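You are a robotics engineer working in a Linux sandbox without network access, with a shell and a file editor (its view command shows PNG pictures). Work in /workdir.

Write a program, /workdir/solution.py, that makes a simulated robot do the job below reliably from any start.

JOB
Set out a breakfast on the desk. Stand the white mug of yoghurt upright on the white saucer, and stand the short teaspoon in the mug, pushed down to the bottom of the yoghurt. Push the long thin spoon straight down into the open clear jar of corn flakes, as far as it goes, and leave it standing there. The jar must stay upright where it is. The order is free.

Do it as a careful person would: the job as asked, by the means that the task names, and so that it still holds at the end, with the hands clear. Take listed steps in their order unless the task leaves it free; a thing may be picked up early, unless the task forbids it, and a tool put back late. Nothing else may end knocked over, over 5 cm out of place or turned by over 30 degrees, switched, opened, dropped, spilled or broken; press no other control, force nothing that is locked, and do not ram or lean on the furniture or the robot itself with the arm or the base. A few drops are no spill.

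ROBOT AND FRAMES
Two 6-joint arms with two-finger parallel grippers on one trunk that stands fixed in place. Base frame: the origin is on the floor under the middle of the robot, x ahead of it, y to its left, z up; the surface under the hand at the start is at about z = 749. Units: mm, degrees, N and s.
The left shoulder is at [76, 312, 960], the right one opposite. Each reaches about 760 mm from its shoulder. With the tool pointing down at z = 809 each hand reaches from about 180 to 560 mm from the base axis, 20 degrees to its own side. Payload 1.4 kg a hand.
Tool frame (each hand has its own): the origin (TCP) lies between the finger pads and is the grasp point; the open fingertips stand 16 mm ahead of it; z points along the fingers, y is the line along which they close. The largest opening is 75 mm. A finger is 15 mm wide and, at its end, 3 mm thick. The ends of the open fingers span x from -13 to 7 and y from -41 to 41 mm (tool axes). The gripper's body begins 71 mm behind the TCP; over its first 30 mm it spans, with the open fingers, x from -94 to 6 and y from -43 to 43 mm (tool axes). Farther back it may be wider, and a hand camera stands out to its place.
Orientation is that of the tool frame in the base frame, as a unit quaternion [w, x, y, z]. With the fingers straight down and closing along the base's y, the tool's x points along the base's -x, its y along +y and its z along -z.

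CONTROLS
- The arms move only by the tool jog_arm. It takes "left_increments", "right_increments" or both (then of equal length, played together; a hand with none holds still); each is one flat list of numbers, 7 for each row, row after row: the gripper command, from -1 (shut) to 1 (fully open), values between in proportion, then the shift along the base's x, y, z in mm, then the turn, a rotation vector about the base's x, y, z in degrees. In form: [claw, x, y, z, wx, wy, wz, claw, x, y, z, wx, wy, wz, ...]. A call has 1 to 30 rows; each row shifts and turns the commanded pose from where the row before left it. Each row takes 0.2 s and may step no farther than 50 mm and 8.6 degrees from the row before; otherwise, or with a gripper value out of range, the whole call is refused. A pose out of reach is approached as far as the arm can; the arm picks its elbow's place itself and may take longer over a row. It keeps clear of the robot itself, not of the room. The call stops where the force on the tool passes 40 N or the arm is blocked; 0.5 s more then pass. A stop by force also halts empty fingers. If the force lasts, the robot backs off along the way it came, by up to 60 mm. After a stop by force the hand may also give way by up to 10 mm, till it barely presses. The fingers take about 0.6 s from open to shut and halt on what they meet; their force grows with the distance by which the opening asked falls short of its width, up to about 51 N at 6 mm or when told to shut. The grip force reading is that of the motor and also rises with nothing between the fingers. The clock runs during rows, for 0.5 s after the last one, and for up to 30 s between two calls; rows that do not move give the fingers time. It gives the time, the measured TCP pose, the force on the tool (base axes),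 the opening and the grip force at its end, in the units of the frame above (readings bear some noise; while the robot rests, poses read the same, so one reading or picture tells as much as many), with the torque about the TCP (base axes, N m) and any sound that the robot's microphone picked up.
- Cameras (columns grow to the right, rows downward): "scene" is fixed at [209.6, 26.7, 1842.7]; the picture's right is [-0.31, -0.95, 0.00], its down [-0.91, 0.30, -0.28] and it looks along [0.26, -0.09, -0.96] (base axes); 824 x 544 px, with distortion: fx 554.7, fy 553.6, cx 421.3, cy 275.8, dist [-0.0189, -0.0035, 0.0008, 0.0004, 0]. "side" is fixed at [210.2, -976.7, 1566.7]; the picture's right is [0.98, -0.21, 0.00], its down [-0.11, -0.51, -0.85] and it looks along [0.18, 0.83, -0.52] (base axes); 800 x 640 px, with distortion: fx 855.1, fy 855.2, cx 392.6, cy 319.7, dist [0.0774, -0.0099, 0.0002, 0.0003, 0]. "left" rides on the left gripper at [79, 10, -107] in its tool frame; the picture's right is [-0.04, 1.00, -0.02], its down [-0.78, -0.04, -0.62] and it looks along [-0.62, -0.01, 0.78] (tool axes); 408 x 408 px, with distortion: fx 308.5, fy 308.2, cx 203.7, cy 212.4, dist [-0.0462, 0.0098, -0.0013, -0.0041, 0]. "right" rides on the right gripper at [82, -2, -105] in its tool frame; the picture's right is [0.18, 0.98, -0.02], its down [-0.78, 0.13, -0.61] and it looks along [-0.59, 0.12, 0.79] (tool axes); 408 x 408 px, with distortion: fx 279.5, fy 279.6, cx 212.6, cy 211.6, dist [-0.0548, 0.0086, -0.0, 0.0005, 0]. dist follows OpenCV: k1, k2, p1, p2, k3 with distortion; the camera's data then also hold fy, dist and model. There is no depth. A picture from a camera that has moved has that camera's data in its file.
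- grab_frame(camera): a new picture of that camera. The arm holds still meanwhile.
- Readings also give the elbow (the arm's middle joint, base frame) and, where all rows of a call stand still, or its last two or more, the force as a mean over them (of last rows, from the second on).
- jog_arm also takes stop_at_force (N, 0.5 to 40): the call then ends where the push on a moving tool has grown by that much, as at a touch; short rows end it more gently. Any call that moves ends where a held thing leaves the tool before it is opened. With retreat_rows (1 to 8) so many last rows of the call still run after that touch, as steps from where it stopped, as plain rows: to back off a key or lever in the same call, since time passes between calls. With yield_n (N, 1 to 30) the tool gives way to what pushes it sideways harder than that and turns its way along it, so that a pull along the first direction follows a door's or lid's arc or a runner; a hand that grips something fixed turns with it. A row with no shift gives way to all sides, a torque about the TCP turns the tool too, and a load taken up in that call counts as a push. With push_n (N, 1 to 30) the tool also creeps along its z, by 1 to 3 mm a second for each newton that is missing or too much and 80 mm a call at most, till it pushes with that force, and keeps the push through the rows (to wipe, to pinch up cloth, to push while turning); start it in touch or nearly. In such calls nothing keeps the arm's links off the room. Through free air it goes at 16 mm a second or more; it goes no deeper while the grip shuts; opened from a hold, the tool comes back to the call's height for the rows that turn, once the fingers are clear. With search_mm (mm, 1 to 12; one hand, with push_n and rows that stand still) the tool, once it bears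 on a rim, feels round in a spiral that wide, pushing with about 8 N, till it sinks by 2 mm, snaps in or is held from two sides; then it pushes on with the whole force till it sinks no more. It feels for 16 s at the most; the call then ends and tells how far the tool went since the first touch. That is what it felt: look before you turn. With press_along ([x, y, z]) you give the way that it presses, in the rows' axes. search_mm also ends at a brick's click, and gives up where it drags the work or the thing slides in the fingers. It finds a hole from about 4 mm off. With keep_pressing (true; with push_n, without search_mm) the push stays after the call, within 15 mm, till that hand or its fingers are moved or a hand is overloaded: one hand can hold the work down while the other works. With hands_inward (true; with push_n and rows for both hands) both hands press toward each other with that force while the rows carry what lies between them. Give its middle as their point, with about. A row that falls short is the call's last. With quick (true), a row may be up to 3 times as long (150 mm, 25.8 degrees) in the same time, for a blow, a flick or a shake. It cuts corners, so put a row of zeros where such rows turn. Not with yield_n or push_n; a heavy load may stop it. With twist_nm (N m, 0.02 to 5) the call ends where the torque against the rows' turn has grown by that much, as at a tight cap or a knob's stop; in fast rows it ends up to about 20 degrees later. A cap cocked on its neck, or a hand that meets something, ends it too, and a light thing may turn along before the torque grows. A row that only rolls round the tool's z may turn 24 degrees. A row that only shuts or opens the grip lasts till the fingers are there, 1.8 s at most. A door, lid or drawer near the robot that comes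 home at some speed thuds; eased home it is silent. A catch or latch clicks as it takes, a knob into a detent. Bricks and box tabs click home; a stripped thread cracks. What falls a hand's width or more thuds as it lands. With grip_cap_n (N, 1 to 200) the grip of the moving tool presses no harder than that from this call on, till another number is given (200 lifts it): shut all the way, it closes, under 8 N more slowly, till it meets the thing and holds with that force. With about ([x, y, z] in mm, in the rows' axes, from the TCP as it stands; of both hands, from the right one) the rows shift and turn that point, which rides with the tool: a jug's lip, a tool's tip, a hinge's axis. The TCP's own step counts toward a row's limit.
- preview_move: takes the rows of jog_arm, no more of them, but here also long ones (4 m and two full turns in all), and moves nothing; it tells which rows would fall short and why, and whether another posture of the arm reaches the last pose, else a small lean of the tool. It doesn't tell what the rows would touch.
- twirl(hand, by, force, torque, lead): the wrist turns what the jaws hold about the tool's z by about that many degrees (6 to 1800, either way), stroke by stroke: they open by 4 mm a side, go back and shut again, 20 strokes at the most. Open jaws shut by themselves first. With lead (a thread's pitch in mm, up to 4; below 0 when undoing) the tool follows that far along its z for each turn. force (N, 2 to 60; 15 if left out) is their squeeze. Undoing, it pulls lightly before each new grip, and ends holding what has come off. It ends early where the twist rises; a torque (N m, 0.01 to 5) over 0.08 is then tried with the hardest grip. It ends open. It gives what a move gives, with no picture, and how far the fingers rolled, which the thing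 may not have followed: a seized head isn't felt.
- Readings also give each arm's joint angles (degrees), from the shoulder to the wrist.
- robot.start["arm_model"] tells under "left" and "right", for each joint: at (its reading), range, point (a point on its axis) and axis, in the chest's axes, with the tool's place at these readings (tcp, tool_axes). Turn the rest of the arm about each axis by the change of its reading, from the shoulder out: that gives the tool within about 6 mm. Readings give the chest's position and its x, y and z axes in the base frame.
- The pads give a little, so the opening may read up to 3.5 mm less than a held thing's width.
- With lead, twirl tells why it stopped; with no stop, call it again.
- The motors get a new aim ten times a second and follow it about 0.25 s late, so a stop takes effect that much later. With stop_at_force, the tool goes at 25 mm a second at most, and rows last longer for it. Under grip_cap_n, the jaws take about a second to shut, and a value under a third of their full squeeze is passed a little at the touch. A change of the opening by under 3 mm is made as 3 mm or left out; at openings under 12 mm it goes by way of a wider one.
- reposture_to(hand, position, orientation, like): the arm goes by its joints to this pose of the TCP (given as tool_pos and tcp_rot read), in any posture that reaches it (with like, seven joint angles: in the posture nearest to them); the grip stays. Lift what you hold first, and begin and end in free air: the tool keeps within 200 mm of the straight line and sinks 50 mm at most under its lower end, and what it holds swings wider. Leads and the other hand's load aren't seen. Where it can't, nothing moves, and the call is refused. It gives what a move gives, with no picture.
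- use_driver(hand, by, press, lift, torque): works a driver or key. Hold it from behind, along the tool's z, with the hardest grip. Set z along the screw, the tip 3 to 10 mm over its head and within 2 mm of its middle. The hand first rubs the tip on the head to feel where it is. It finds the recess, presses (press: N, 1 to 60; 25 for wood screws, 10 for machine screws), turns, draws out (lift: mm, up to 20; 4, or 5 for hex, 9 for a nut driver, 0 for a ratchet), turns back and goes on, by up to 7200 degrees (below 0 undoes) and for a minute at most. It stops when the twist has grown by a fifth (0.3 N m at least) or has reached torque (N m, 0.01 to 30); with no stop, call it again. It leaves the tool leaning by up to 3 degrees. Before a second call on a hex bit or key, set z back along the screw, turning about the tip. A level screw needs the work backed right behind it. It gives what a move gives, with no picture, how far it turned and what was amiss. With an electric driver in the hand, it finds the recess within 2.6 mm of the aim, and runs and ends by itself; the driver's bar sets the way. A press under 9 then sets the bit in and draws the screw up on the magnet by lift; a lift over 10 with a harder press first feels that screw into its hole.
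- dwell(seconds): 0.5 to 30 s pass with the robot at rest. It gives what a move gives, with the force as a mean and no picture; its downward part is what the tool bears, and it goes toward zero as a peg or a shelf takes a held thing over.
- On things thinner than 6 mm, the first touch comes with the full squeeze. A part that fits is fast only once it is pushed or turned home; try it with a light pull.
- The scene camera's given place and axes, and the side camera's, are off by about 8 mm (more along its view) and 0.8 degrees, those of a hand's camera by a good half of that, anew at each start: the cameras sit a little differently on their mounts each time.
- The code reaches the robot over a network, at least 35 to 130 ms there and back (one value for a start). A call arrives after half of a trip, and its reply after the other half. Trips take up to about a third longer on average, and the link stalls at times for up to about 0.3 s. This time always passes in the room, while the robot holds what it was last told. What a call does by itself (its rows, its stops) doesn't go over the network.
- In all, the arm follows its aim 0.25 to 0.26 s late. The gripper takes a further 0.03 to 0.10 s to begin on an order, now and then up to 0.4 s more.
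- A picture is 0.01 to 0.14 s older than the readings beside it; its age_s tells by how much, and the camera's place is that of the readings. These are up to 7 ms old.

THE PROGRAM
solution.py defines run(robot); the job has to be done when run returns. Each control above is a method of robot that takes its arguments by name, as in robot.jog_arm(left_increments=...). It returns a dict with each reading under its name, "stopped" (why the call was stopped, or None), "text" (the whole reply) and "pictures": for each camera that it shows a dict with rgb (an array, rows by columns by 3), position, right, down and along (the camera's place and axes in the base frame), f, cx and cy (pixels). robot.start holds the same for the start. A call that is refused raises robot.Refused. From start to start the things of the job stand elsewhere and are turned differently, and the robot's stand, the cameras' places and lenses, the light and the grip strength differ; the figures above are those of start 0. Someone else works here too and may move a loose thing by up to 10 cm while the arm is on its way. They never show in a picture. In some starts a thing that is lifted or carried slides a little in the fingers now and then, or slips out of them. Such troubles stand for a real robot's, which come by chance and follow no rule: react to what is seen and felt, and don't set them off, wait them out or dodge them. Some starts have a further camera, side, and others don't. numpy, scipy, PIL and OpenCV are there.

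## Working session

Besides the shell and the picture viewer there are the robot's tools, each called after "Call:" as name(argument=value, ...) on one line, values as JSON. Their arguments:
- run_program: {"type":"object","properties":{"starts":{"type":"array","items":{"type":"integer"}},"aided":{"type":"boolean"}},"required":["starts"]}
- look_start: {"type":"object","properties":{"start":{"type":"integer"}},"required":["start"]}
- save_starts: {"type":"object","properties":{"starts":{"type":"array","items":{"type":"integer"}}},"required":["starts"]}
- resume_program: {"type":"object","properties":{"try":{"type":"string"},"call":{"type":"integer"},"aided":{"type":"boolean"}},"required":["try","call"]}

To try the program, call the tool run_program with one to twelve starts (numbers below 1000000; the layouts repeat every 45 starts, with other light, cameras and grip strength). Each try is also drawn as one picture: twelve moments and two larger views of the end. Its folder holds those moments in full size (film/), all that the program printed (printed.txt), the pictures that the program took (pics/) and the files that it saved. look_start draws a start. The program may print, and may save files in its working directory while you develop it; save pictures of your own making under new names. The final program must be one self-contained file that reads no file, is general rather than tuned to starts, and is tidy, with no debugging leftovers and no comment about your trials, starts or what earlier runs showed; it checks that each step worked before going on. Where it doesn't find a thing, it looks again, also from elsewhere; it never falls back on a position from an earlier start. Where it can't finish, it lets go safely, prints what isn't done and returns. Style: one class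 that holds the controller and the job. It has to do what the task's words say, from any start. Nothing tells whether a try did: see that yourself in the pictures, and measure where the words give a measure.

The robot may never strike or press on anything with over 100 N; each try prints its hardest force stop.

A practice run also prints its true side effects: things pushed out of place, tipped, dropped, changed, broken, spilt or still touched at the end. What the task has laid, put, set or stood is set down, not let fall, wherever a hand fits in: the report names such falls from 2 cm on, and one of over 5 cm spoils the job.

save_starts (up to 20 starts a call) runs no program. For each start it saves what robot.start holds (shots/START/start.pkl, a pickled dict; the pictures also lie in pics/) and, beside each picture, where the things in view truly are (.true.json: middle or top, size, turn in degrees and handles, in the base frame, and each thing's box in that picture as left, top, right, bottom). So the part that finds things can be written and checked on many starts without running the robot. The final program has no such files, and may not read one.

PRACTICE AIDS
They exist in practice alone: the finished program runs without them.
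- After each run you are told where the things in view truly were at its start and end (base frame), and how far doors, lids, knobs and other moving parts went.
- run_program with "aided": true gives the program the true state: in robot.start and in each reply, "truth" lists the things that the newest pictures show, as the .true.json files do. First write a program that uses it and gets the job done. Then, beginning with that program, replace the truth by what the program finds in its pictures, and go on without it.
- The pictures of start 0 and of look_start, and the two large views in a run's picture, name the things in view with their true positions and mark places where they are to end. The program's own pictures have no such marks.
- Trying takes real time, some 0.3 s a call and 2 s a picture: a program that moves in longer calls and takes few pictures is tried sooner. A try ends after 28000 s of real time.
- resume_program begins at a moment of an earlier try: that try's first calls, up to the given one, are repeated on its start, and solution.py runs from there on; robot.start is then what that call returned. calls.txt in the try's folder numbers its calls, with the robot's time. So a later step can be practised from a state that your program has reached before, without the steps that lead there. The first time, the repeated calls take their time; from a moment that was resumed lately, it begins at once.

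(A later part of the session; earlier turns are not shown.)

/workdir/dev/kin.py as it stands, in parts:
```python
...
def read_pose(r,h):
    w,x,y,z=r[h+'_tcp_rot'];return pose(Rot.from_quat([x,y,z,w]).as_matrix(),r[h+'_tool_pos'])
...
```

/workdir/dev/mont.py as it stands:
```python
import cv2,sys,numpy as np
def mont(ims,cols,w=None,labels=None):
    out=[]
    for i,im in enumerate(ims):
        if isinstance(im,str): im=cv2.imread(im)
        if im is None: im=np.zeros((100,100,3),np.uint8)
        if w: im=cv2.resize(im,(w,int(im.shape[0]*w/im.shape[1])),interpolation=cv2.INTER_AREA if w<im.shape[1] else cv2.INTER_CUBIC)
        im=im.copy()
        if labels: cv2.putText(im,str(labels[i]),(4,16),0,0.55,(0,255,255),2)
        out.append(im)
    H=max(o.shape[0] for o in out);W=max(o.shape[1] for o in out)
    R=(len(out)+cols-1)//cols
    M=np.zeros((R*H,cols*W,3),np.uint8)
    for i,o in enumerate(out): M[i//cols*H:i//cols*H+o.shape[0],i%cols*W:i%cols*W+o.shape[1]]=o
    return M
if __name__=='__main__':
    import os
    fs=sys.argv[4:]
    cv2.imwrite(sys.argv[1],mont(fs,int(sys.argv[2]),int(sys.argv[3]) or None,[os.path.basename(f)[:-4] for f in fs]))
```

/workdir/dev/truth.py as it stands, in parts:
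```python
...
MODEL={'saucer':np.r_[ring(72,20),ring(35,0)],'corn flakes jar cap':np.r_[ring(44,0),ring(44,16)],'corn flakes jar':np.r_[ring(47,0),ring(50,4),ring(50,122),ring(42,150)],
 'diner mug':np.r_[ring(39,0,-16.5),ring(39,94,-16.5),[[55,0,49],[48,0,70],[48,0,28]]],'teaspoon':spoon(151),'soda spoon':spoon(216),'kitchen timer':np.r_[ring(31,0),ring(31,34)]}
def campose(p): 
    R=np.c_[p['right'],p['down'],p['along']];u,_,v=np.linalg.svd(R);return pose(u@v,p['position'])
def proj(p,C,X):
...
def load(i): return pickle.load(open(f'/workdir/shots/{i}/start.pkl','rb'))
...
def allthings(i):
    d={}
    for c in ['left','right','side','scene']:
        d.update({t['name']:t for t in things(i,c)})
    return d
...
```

View /workdir/dev/m1.png

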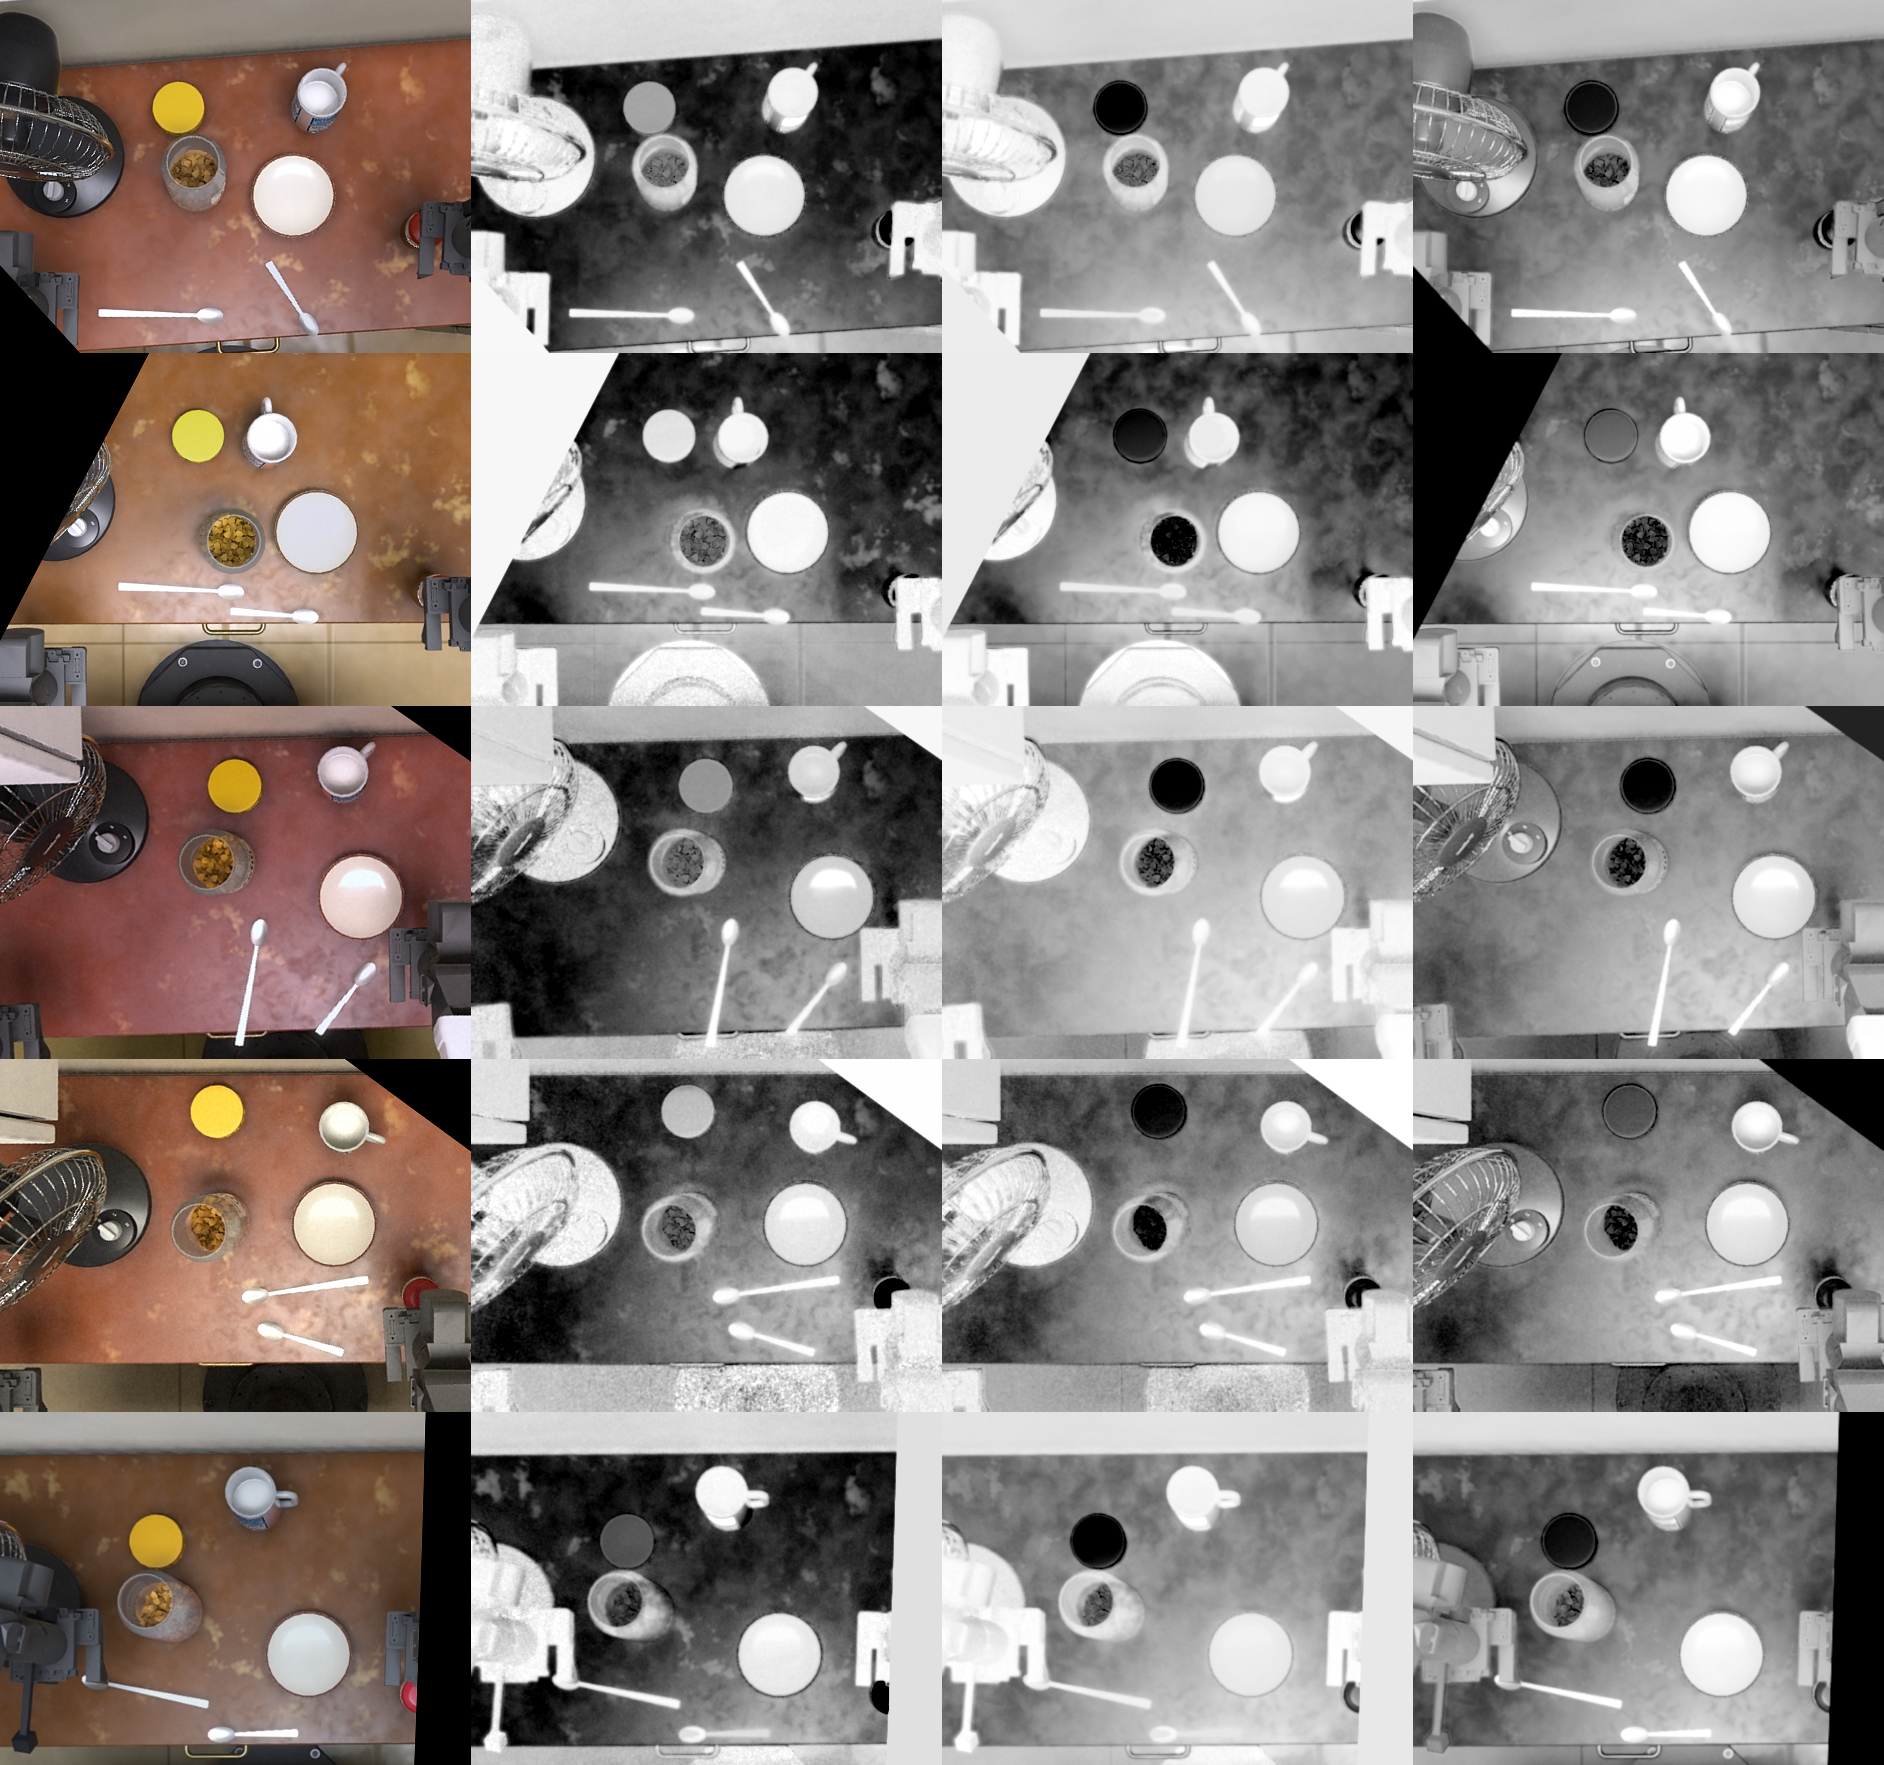

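```bash
mkdir -p /workdir/src; cd /workdir/src; cat > 00_head.py <<'E'
"""Set out a breakfast: mug on the saucer, teaspoon in the mug, long spoon in the jar.

The scene camera maps the desk. Each hand picture is registered to that map by the pattern of
the desk top, which tells where the hand truly is. Grasps and paths are searched against a
model of the arms and of what stands on the desk. Units: mm, degrees, N, s.
"""
from itertools import product
from types import SimpleNamespace

import cv2
import numpy as np
from scipy.optimize import least_squares
from scipy.spatial.transform import Rotation

# The arms.
SIDE = {"left": 1, "right": -1}
SHOULDER_Z = 959.9
LINKS = ((20, 0, 0), (0, 0, 264), (-60, 0, 245), (0, 0, 74), (0, 0, 0))
JOINT_AXES = (2, 1, 1, 1, 0, 2)
WRIST_TO_TCP = np.array([44.0, 0.0, 166.3])
JOINT_MIN = np.array([-140.0, -60, 22, -85, -85, -115])
JOINT_MAX = np.array([140.0, 115, 165, 86, 85, 115])
FULL_OPEN = 75.0

# The things, at their nominal sizes.
DESK_HALF = np.array([245.0, 448.0])
MUG_RADIUS, MUG_HEIGHT = 39.0, 94.0
JAR_RADIUS, JAR_HEIGHT = 50.0, 150.0
SAUCER_RADIUS, SAUCER_HEIGHT = 72.0, 21.0
SPOON_LENGTH = {"long spoon": 216.0, "teaspoon": 151.0}
FAN_HUB = 265.0

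# Channels of a picture, as weights on the logarithms of red, green and blue.
PALE, WHITE, YELLOW, LIGHT = range(4)
CHANNELS = np.array([[-1, 1, 0], [-0.5, 0, 1], [0, 1, -1], [0, 1, 0]], np.float32)

UP = np.array([0.0, 0.0, 1.0])


def pose(rotation=(0, 0, 0), shift=(0, 0, 0)):
    """A 4 x 4 pose from a rotation vector and a shift."""
    out = np.eye(4)
    out[:3, :3] = cv2.Rodrigues(np.radians(np.array(rotation, float)))[0]
    out[:3, 3] = shift
    return out


def hinge(axis, angles, shift=(0, 0, 0)):
    """Poses turned about the x, y or z axis (0, 1, 2), one for each angle."""
    angles = np.radians(angles)
    out = np.tile(np.eye(4), np.shape(angles) + (1, 1))
    i, j = (axis + 1) % 3, (axis + 2) % 3
    out[..., i, i] = out[..., j, j] = np.cos(angles)
    out[..., j, i] = np.sin(angles)
    out[..., i, j] = -np.sin(angles)
    out[..., :3, 3] = shift
    return out


def standing(places):
    """The poses of upright things from their places (x, y, z, yaw)."""
    places = np.asarray(places, float)
    return hinge(2, places[..., 3], places[..., :3])


def shifted(frame, shift):
    return pose(shift=shift) @ frame


def inverse(frame):
    return np.linalg.inv(frame)


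def carry(frames, points):
    """Points given in one or many frames, expressed in the frames' parent."""
    points = np.atleast_2d(points)
    return points @ np.swapaxes(frames[..., :3, :3], -1, -2) + frames[..., None, :3, 3]


def turn_between(start, end):
    return np.degrees(Rotation.from_matrix(end[:3, :3] @ start[:3, :3].T).as_rotvec())


def length(vectors):
    return np.linalg.norm(vectors, axis=-1)


def bearing(vectors):
    vectors = np.asarray(vectors)
    return np.degrees(np.arctan2(vectors[..., 1], vectors[..., 0]))


def wrapped(angles):
    return (angles + 180) % 360 - 180


def ring(radius, height, first=-180, last=170, count=36):
    angles = np.radians(np.linspace(first, last, count))
    return np.c_[radius * np.cos(angles), radius * np.sin(angles), np.full(count, height)]


def lattice(*axes):
    return np.stack(np.meshgrid(*axes, indexing="ij"), -1).reshape(-1, len(axes)).astype(float)


def chain(start, end, count):
    return np.linspace(start, end, count)


E
cat > 10_kin.py <<'E'
def arm_base(hand):
    return np.array([60.0, 300.0 * SIDE[hand], SHOULDER_Z])


def link_frames(hand, joints):
    """The frames of an arm's six links; the last is the tool frame."""
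    joints = np.asarray(joints, float)
    frames, frame = [], np.eye(4)
    for k, offset in enumerate((arm_base(hand),) + LINKS):
        frame = frame @ hinge(JOINT_AXES[k], joints[..., k], offset)
        frames.append(frame)
    frames[-1] = frame @ pose(shift=WRIST_TO_TCP)
    return frames


def tool_pose(hand, joints):
    return link_frames(hand, joints)[-1]


def joints_for(hand, tools):
    """The elbow-up joint angles for tool poses; NaN where a pose is too far away."""
    wrist = tools[..., :3, 3] - tools[..., :3, :3] @ WRIST_TO_TCP - arm_base(hand)
    swing = bearing(wrist)
    local = hinge(2, -swing) @ tools
    yaw = -np.degrees(np.arcsin(np.clip(local[..., 1, 2], -1, 1)))
    pitch = np.arctan2(local[..., 0, 2], local[..., 2, 2]) % (2 * np.pi)
    roll = bearing((hinge(0, -yaw) @ hinge(1, -np.degrees(pitch)) @ local)[..., :2, 0])
    out = length(wrist[..., :2]) - LINKS[0][0] - LINKS[3][2] * np.sin(pitch)
    up = wrist[..., 2] - LINKS[3][2] * np.cos(pitch)
    upper, fore = length(LINKS[1]), length(LINKS[2])
    cosine = (out ** 2 + up ** 2 - upper ** 2 - fore ** 2) / (2 * upper * fore)
    bend = np.arccos(np.where(abs(cosine) <= 1, cosine, np.nan))
    shoulder = np.arctan2(out, up) - np.arctan2(fore * np.sin(bend), upper + fore * np.cos(bend))
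    elbow = bend - np.arctan2(LINKS[2][0], LINKS[2][2])
    lifts = np.degrees([shoulder, elbow, pitch - shoulder - elbow])
    return np.stack([swing, *lifts, yaw, roll], -1)


def joint_room(joints):
    """Degrees left to the nearest joint limit; negative where a posture is impossible."""
    room = np.minimum(joints - JOINT_MIN, JOINT_MAX - joints).min(-1)
    return np.nan_to_num(room, nan=-99.0)


def hand_balls(opening):
    """Balls (x, y, z, radius) that fill a hand and its camera, in the tool frame."""
    finger = np.vstack([chain((4, 2, 13, 3), (-8, 2, 13, 3), 3),
                        chain((3, 3, 5, 4), (-14, 3, 5, 4), 3),
                        chain((2, 4, -5, 5), (-22, 4, -5, 5), 4),
                        chain((-1, 7, -18, 8), (-31, 6, -20, 7), 4),
                        chain((-4, 10, -34, 11), (-45, 9, -38, 10), 3),
                        chain((-7, 13, -54, 15), (-72, 11, -58, 14), 4)])
    finger[:, 1] += opening / 2
    body = lattice([-10, -44, -80], [-30, 0, 30], [-80], [19])
    camera = np.vstack([chain((0, 0, -126, 11), (68, 0, -120, 13), 5), [(90, 0, -117, 26)]])
    return np.vstack([finger, finger * [1, -1, 1, 1], body, camera])


def arm_balls(hand, joints, tool_balls):
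    """Centres and radii of the balls that fill an arm, for one or many postures."""
    links = ([(0, 0, -15, 48)],
             np.vstack([chain((0, 0, 0, 45), (0, 0, 210, 42), 5), [(0, 0, 264, 55)]]),
             np.vstack([[(-45, 0, 35, 52)], chain((-60, 0, 85, 42), (-60, 0, 205, 34), 4)]),
             [(0, 0, 0, 42), (-35, 0, 40, 34), (-68, 0, 74, 42)],
             chain((0, 0, -15, 34), (0, 0, 60, 33), 4),
             tool_balls)
    links = [np.array(balls, float) for balls in links]
    frames = link_frames(hand, joints)
    centres = np.concatenate([carry(f, balls[:, :3]) for f, balls in zip(frames, links)], -2)
    return centres, np.concatenate([balls[:, 3] for balls in links])


E
cat > 20_vis.py <<'E'
def make_view(picture):
    """A picture's channels with its lens and the camera pose that was reported for it."""
    axes = np.c_[picture["right"], picture["down"], picture["along"]]
    camera = pose(np.degrees(Rotation.from_matrix(axes).as_rotvec()), picture["position"])
    smooth = cv2.GaussianBlur(np.asarray(picture["rgb"], np.float32), (0, 0), 0.6)
    return SimpleNamespace(
        channels=np.log(smooth + 10) @ CHANNELS.T, reported=camera, camera=camera,
        focal=np.array([picture["f"], picture.get("fy", picture["f"])]),
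        centre=np.array([picture["cx"], picture["cy"]]), dist=picture.get("dist", np.zeros(5)),
        hidden=np.zeros(smooth.shape[:2], np.uint8))


def project(view, points, camera=None):
    """The pixels of points; what lies far outside the field of view lands off the picture."""
    camera = view.camera if camera is None else camera
    local = (points - camera[:3, 3]) @ camera[:3, :3]
    depth = np.maximum(local[..., 2], 1.0)
    x, y = local[..., 0] / depth, local[..., 1] / depth
    shrink = np.minimum(1, 1.6 / np.maximum(np.hypot(x, y), 1e-6))
    x, y = x * shrink, y * shrink
    k1, k2, p1, p2, k3 = view.dist
    r2 = x * x + y * y
    gain = 1 + r2 * (k1 + r2 * (k2 + r2 * k3))
    bent = (x * gain + 2 * p1 * x * y + p2 * (r2 + 2 * x * x),
            y * gain + 2 * p2 * x * y + p1 * (r2 + 2 * y * y))
    return np.stack(bent, -1) * view.focal + view.centre


def sample(image, pixels):
    """An image's values at a table of pixels; NaN outside of it."""
    return cv2.remap(image, pixels.astype(np.float32), None, cv2.INTER_LINEAR,
                     borderValue=(np.nan,) * 4)


def visible_channels(view):
    return np.where(view.hidden[..., None] > 0, np.float32(np.nan), view.channels)


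def cover(view, mask, points, margin=0, camera=None):
    """Paint the outline of a convex body into a mask."""
    hull = cv2.convexHull(np.int32(np.round(project(view, points, camera))))
    cv2.fillConvexPoly(mask, hull, 1)
    if margin:
        cv2.polylines(mask, [hull], True, 1, 2 * margin + 1)


def cover_balls(view, mask, centres, radii):
    sizes = view.focal[0] * radii / length(centres - view.camera[:3, 3])
    for pixel, size in zip(project(view, centres), sizes):
        cv2.circle(mask, (int(pixel[0]), int(pixel[1])), int(size) + 1, 1, -1)


def pairs(inner, outer, channel, step):
    """Rows of a template: the channel is higher by about step at inner than at outer."""
    return np.c_[inner, outer, np.full(len(inner), channel), np.full(len(inner), step)]


def edge(points, outward, gap, channel, step):
    outward = gap * np.asarray(outward) / length(outward)[..., None]
    return pairs(points - outward, points + outward, channel, step)


def round_edge(radius, height, gap, channel, step, slope=0, arc=(-180, 170, 36)):
    return edge(ring(radius, height, *arc), ring(1, slope, *arc), gap, channel, step)


def side_edges(radius, low, high, gap, step, distance):
    """The two upright edges of a cylinder that is seen from that far along -x."""
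    back = min(radius / distance, 0.9)
    ways = [np.array([-back, side * np.sqrt(1 - back ** 2), 0]) for side in (-1, 1)]
    return np.vstack([edge(radius * way + chain(low * UP, high * UP, 7), way, gap, PALE, step)
                      for way in ways])


def spoon_outline(name):
    """Points and outward normals round a spoon that lies with its bowl toward +x."""
    half = SPOON_LENGTH[name] / 2
    bowl = ring(1, 0, -140, 140, 15)
    points = [bowl * [19, 11.5, 0] + [half - 19, 0, 4.5], chain((-half, -3, 2), (-half, 3, 2), 4)]
    normals = [bowl * [11.5, 19, 0], np.tile([-1, 0, 0], (4, 1))]
    for side in (-1, 1):
        points.append(chain((4 - half, 6 * side, 2), (half - 46, 2.8 * side, 2), 12))
        normals.append(np.tile([0, side, 0], (12, 1)))
    return np.vstack(points), np.vstack(normals)


def template(name, gap, distance=np.inf):
    """How a thing stands out from the desk. Round things are described as seen from -x."""
    far, near = (-90, 90, 19), (115, 245, 9)
    if name in SPOON_LENGTH:
        parts = [edge(*spoon_outline(name), gap, WHITE, 0.25)]
    elif name == "saucer":
        parts = [round_edge(68, 20, gap, WHITE, 0.3), round_edge(68, 20, gap, LIGHT, 0.3)]
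    elif name == "lid":
        parts = [round_edge(44, 12, gap + 3, YELLOW, 0.6)]
    elif name == "timer":
        parts = [pairs(ring(18, 55), ring(46, 35), PALE, -0.5)]
    elif name == "mug":
        parts = [round_edge(MUG_RADIUS - 0.5, MUG_HEIGHT - 1, gap, WHITE, 0.25, 0.5, far),
                 round_edge(MUG_RADIUS - 2, 3, gap, PALE, 0.25, -0.5, near),
                 side_edges(MUG_RADIUS, 20, 88, gap, 0.2, distance),
                 pairs(ring(26, MUG_HEIGHT, 90, 270, 10), ring(60, 0, 90, 270, 10), WHITE, 0.7),
                 pairs(ring(36, MUG_HEIGHT, 90, 270, 10), ring(60, 0, 90, 270, 10), LIGHT, 0.6)]
    elif name == "handle":
        line = chain((46, 0, 76), (64, 0, 76), 5)
        parts = [pairs(line, line + [0, side * 15, 0], WHITE, 0.4) for side in (-1, 1)]
    elif name == "jar":
        parts = [round_edge(42.5, JAR_HEIGHT, gap, PALE, 0.12, 0.5, (-40, 40, 7)),
                 round_edge(JAR_RADIUS, 122, gap, PALE, 0.12, 0.2, far),
                 round_edge(JAR_RADIUS - 1, 5, gap, PALE, 0.12, -0.5, near),
                 side_edges(JAR_RADIUS, 15, 115, gap, 0.12, distance)]
    elif name == "flakes":
        parts = [pairs(ring(14, 105, count=12), ring(46, 105, count=12), YELLOW, 0.4)]
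    elif name == "fan":
        parts = [round_edge(104, 5, gap, PALE, 0.2), round_edge(104, 5, gap, LIGHT, -0.3)]
    else:
        parts = [edge(lattice([side * DESK_HALF[0]], np.linspace(-430, 430, 30), [0]),
                      (side, 0, 0), gap, PALE, -0.2) for side in (-1, 1)]
        parts += [edge(lattice(np.linspace(-230, 230, 20), [side * DESK_HALF[1]], [0]),
                       (0, side, 0), gap, PALE, -0.2) for side in (-1, 1)]
    return np.vstack(parts)


def votes(view, rows, frames):
    """How well each row of a template agrees with the picture, from -1 to 1, at each pose."""
    image, out = visible_channels(view), []
    column, channel = np.arange(len(rows)), rows[:, 6].astype(int)
    for first in range(0, len(frames), 4000):
        some = frames[first:first + 4000]
        inner, outer = (sample(image, project(view, carry(some, rows[:, k:k + 3]))) for k in (0, 3))
        out.append(np.tanh((inner - outer)[:, column, channel] / rows[:, 7]))
    return np.vstack(out)


def agreement(view, rows, frames):
    return np.nan_to_num(votes(view, rows, frames), nan=0.1).mean(1)


def climb(score, start, spread, rounds=7):
    """The best parameters near start, by a shrinking random search."""
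    random = np.random.default_rng(0)
    best, spread = np.array(start, float), np.array(spread, float)
    for _ in range(rounds):
        tries = np.vstack([best, best + spread * random.normal(size=(120, len(best)))])
        best = tries[score(tries).argmax()]
        spread = spread * 0.6
    return best


def facing(view, name, places):
    """Template poses for places: a round thing turns its -x side to the camera."""
    places = np.array(places, float)
    if name in ("mug", "jar"):
        places[:, 3] = bearing(places[:, :3] - view.camera[:3, 3])
    return standing(places)


def match(view, name, places, gap):
    distance = length(np.median(places[:, :2], 0) - view.camera[:2, 3])
    frames = facing(view, name, places)
    score = agreement(view, template(name, gap, max(distance, 100)), frames)
    if name == "jar":
        score += 0.3 * agreement(view, template("flakes", gap), frames)
    return score


def refine(view, name, place, spread=4.0):
    """Fit a thing near a place: its new place, how well it fits and how much of it is in view."""
    offset = place[:3] - view.camera[:3, 3]
    fine = max(1.3 * length(offset) / view.focal[0], 1.2)
    turn = {"desk": 0.15, "long spoon": 0.5, "teaspoon": 0.7}.get(name, 0)
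    for gap, reach in ((max(fine, 0.8 * spread), spread), (fine, 1.5)):
        place = climb(lambda tries: match(view, name, tries, gap), place,
                      [reach, reach, 0, reach * turn], 5)
    rows = template(name, 1.5 * fine, max(length(offset[:2]), 100))
    vote = votes(view, rows, facing(view, name, place[None]))[0]
    seen = np.isfinite(vote)
    fit = vote[seen].mean() if seen.any() else 0.0
    return SimpleNamespace(place=place, fit=fit, seen=seen.mean(),
                           score=match(view, name, place[None], 1.5 * fine)[0])


def search(view, name, places, gap):
    """The best fit of a thing among coarsely spaced places."""
    scores, found = match(view, name, places, gap), []
    for _ in range(4):
        best = places[scores.argmax()]
        found.append(refine(view, name, best, gap))
        near = length(places[:, :2] - best[:2]) < 4 * gap
        scores[near & (abs(wrapped(places[:, 3] - best[3])) < 30)] = -9
    return max(found, key=lambda one: one.score)


E
cd ../dev; cat > t3.py <<'E'
import sys,time
import truth as TR
from mont import mont
for f in ('00_head','10_kin','20_vis'): exec(open(f'../src/{f}.py').read())
O=[]
for i,c in ((1,'side'),(20,'side'),(0,'side'),(2,'scene'),(20,'scene'),(38,'side')):
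    s=TR.load(i);p=s['pictures'][c];v=make_view(p);d=TR.allthings(i)
    im=cv2.resize(p['rgb'][:,:,::-1],None,fx=1,fy=1).copy();m=np.zeros(im.shape[:2],np.uint8)
    for h in SIDE:
        q=joints_for(h,TR.read_pose(s,h));cover_balls(v,m,*arm_balls(h,q,hand_balls(75)))
    cv2.drawContours(im,cv2.findContours(m,cv2.RETR_LIST,1)[0],-1,(0,255,0),1)
    t=d['desk fan'];F=standing([*t['handles'][0][:2],t['foot_top_z'][0],t['yaw']-90])
    def R(r,x): return ring(r,x)[:,[2,0,1]]+[0,0,265]
    for P in (ring(104,5),R(134,37),R(95,77),R(95,-3),R(52,-45),R(42,-115),ring(22,60),ring(22,180)): cv2.polylines(im,[np.int32(project(v,carry(F,P)))],True,(255,0,255),1)
    for z in (893,833): cv2.polylines(im,[np.int32(project(v,np.array([[x,y,z] for x,y in [(140,-420),(140,0),(140,420),(-100,420),(-100,0),(-100,-420)]],float)))],True,(255,255,0),1)
    O.append(im)
cv2.imwrite('m1.png',mont(O,3,660))
E
python3 t3.py
```

```text
Traceback (most recent call last):
  File "/workdir/dev/t3.py", line 12, in <module>
    t=d['desk fan'];F=standing([*t['handles'][0][:2],t['foot_top_z'][0],t['yaw']-90])
      ~^^^^^^^^^^^^
KeyError: 'desk fan'
```

View /workdir/dev/m1.png

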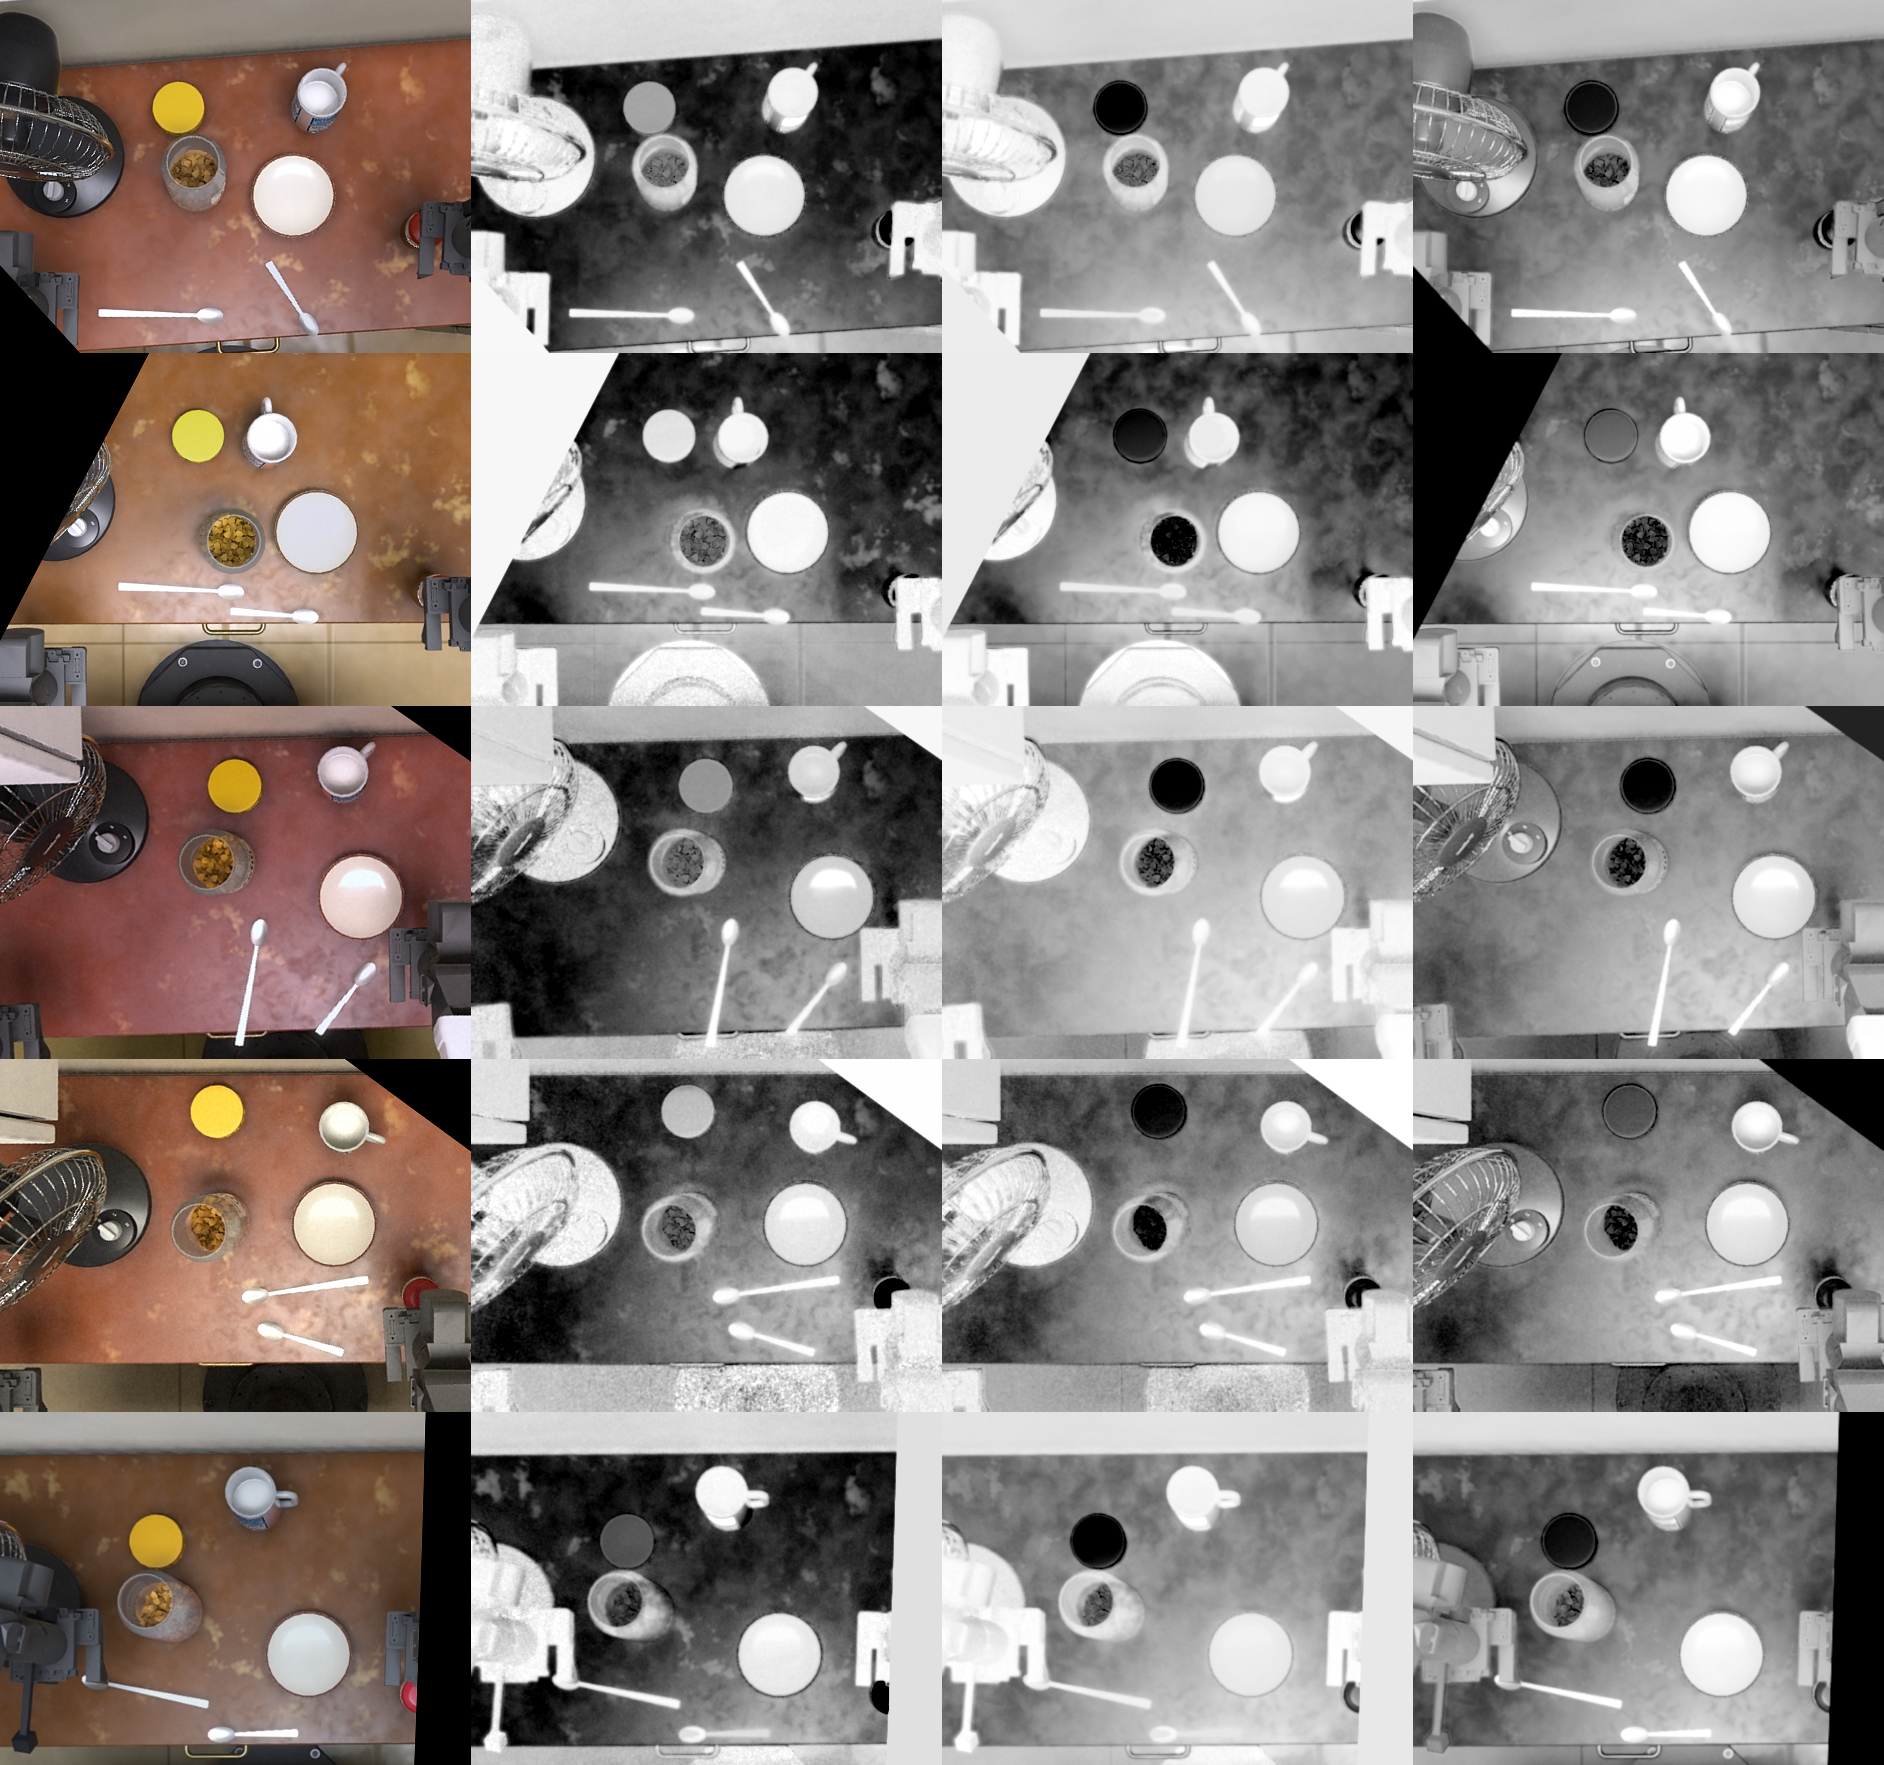

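```bash
cd /workdir/dev; sed -i "s/(38,'side')/(11,'scene')/; s/v=make_view(p);d=TR.allthings(i)/v=make_view(p);d=TR.allthings(i);v.camera=TR.truecam(p,[t for t in TR.things(i,c) if t['name']!='kitchen timer'])[0] if c=='scene' or i==20 else v.camera/" t3.py; rm m1.png; python3 t3.py
```

```text
(no output)
```

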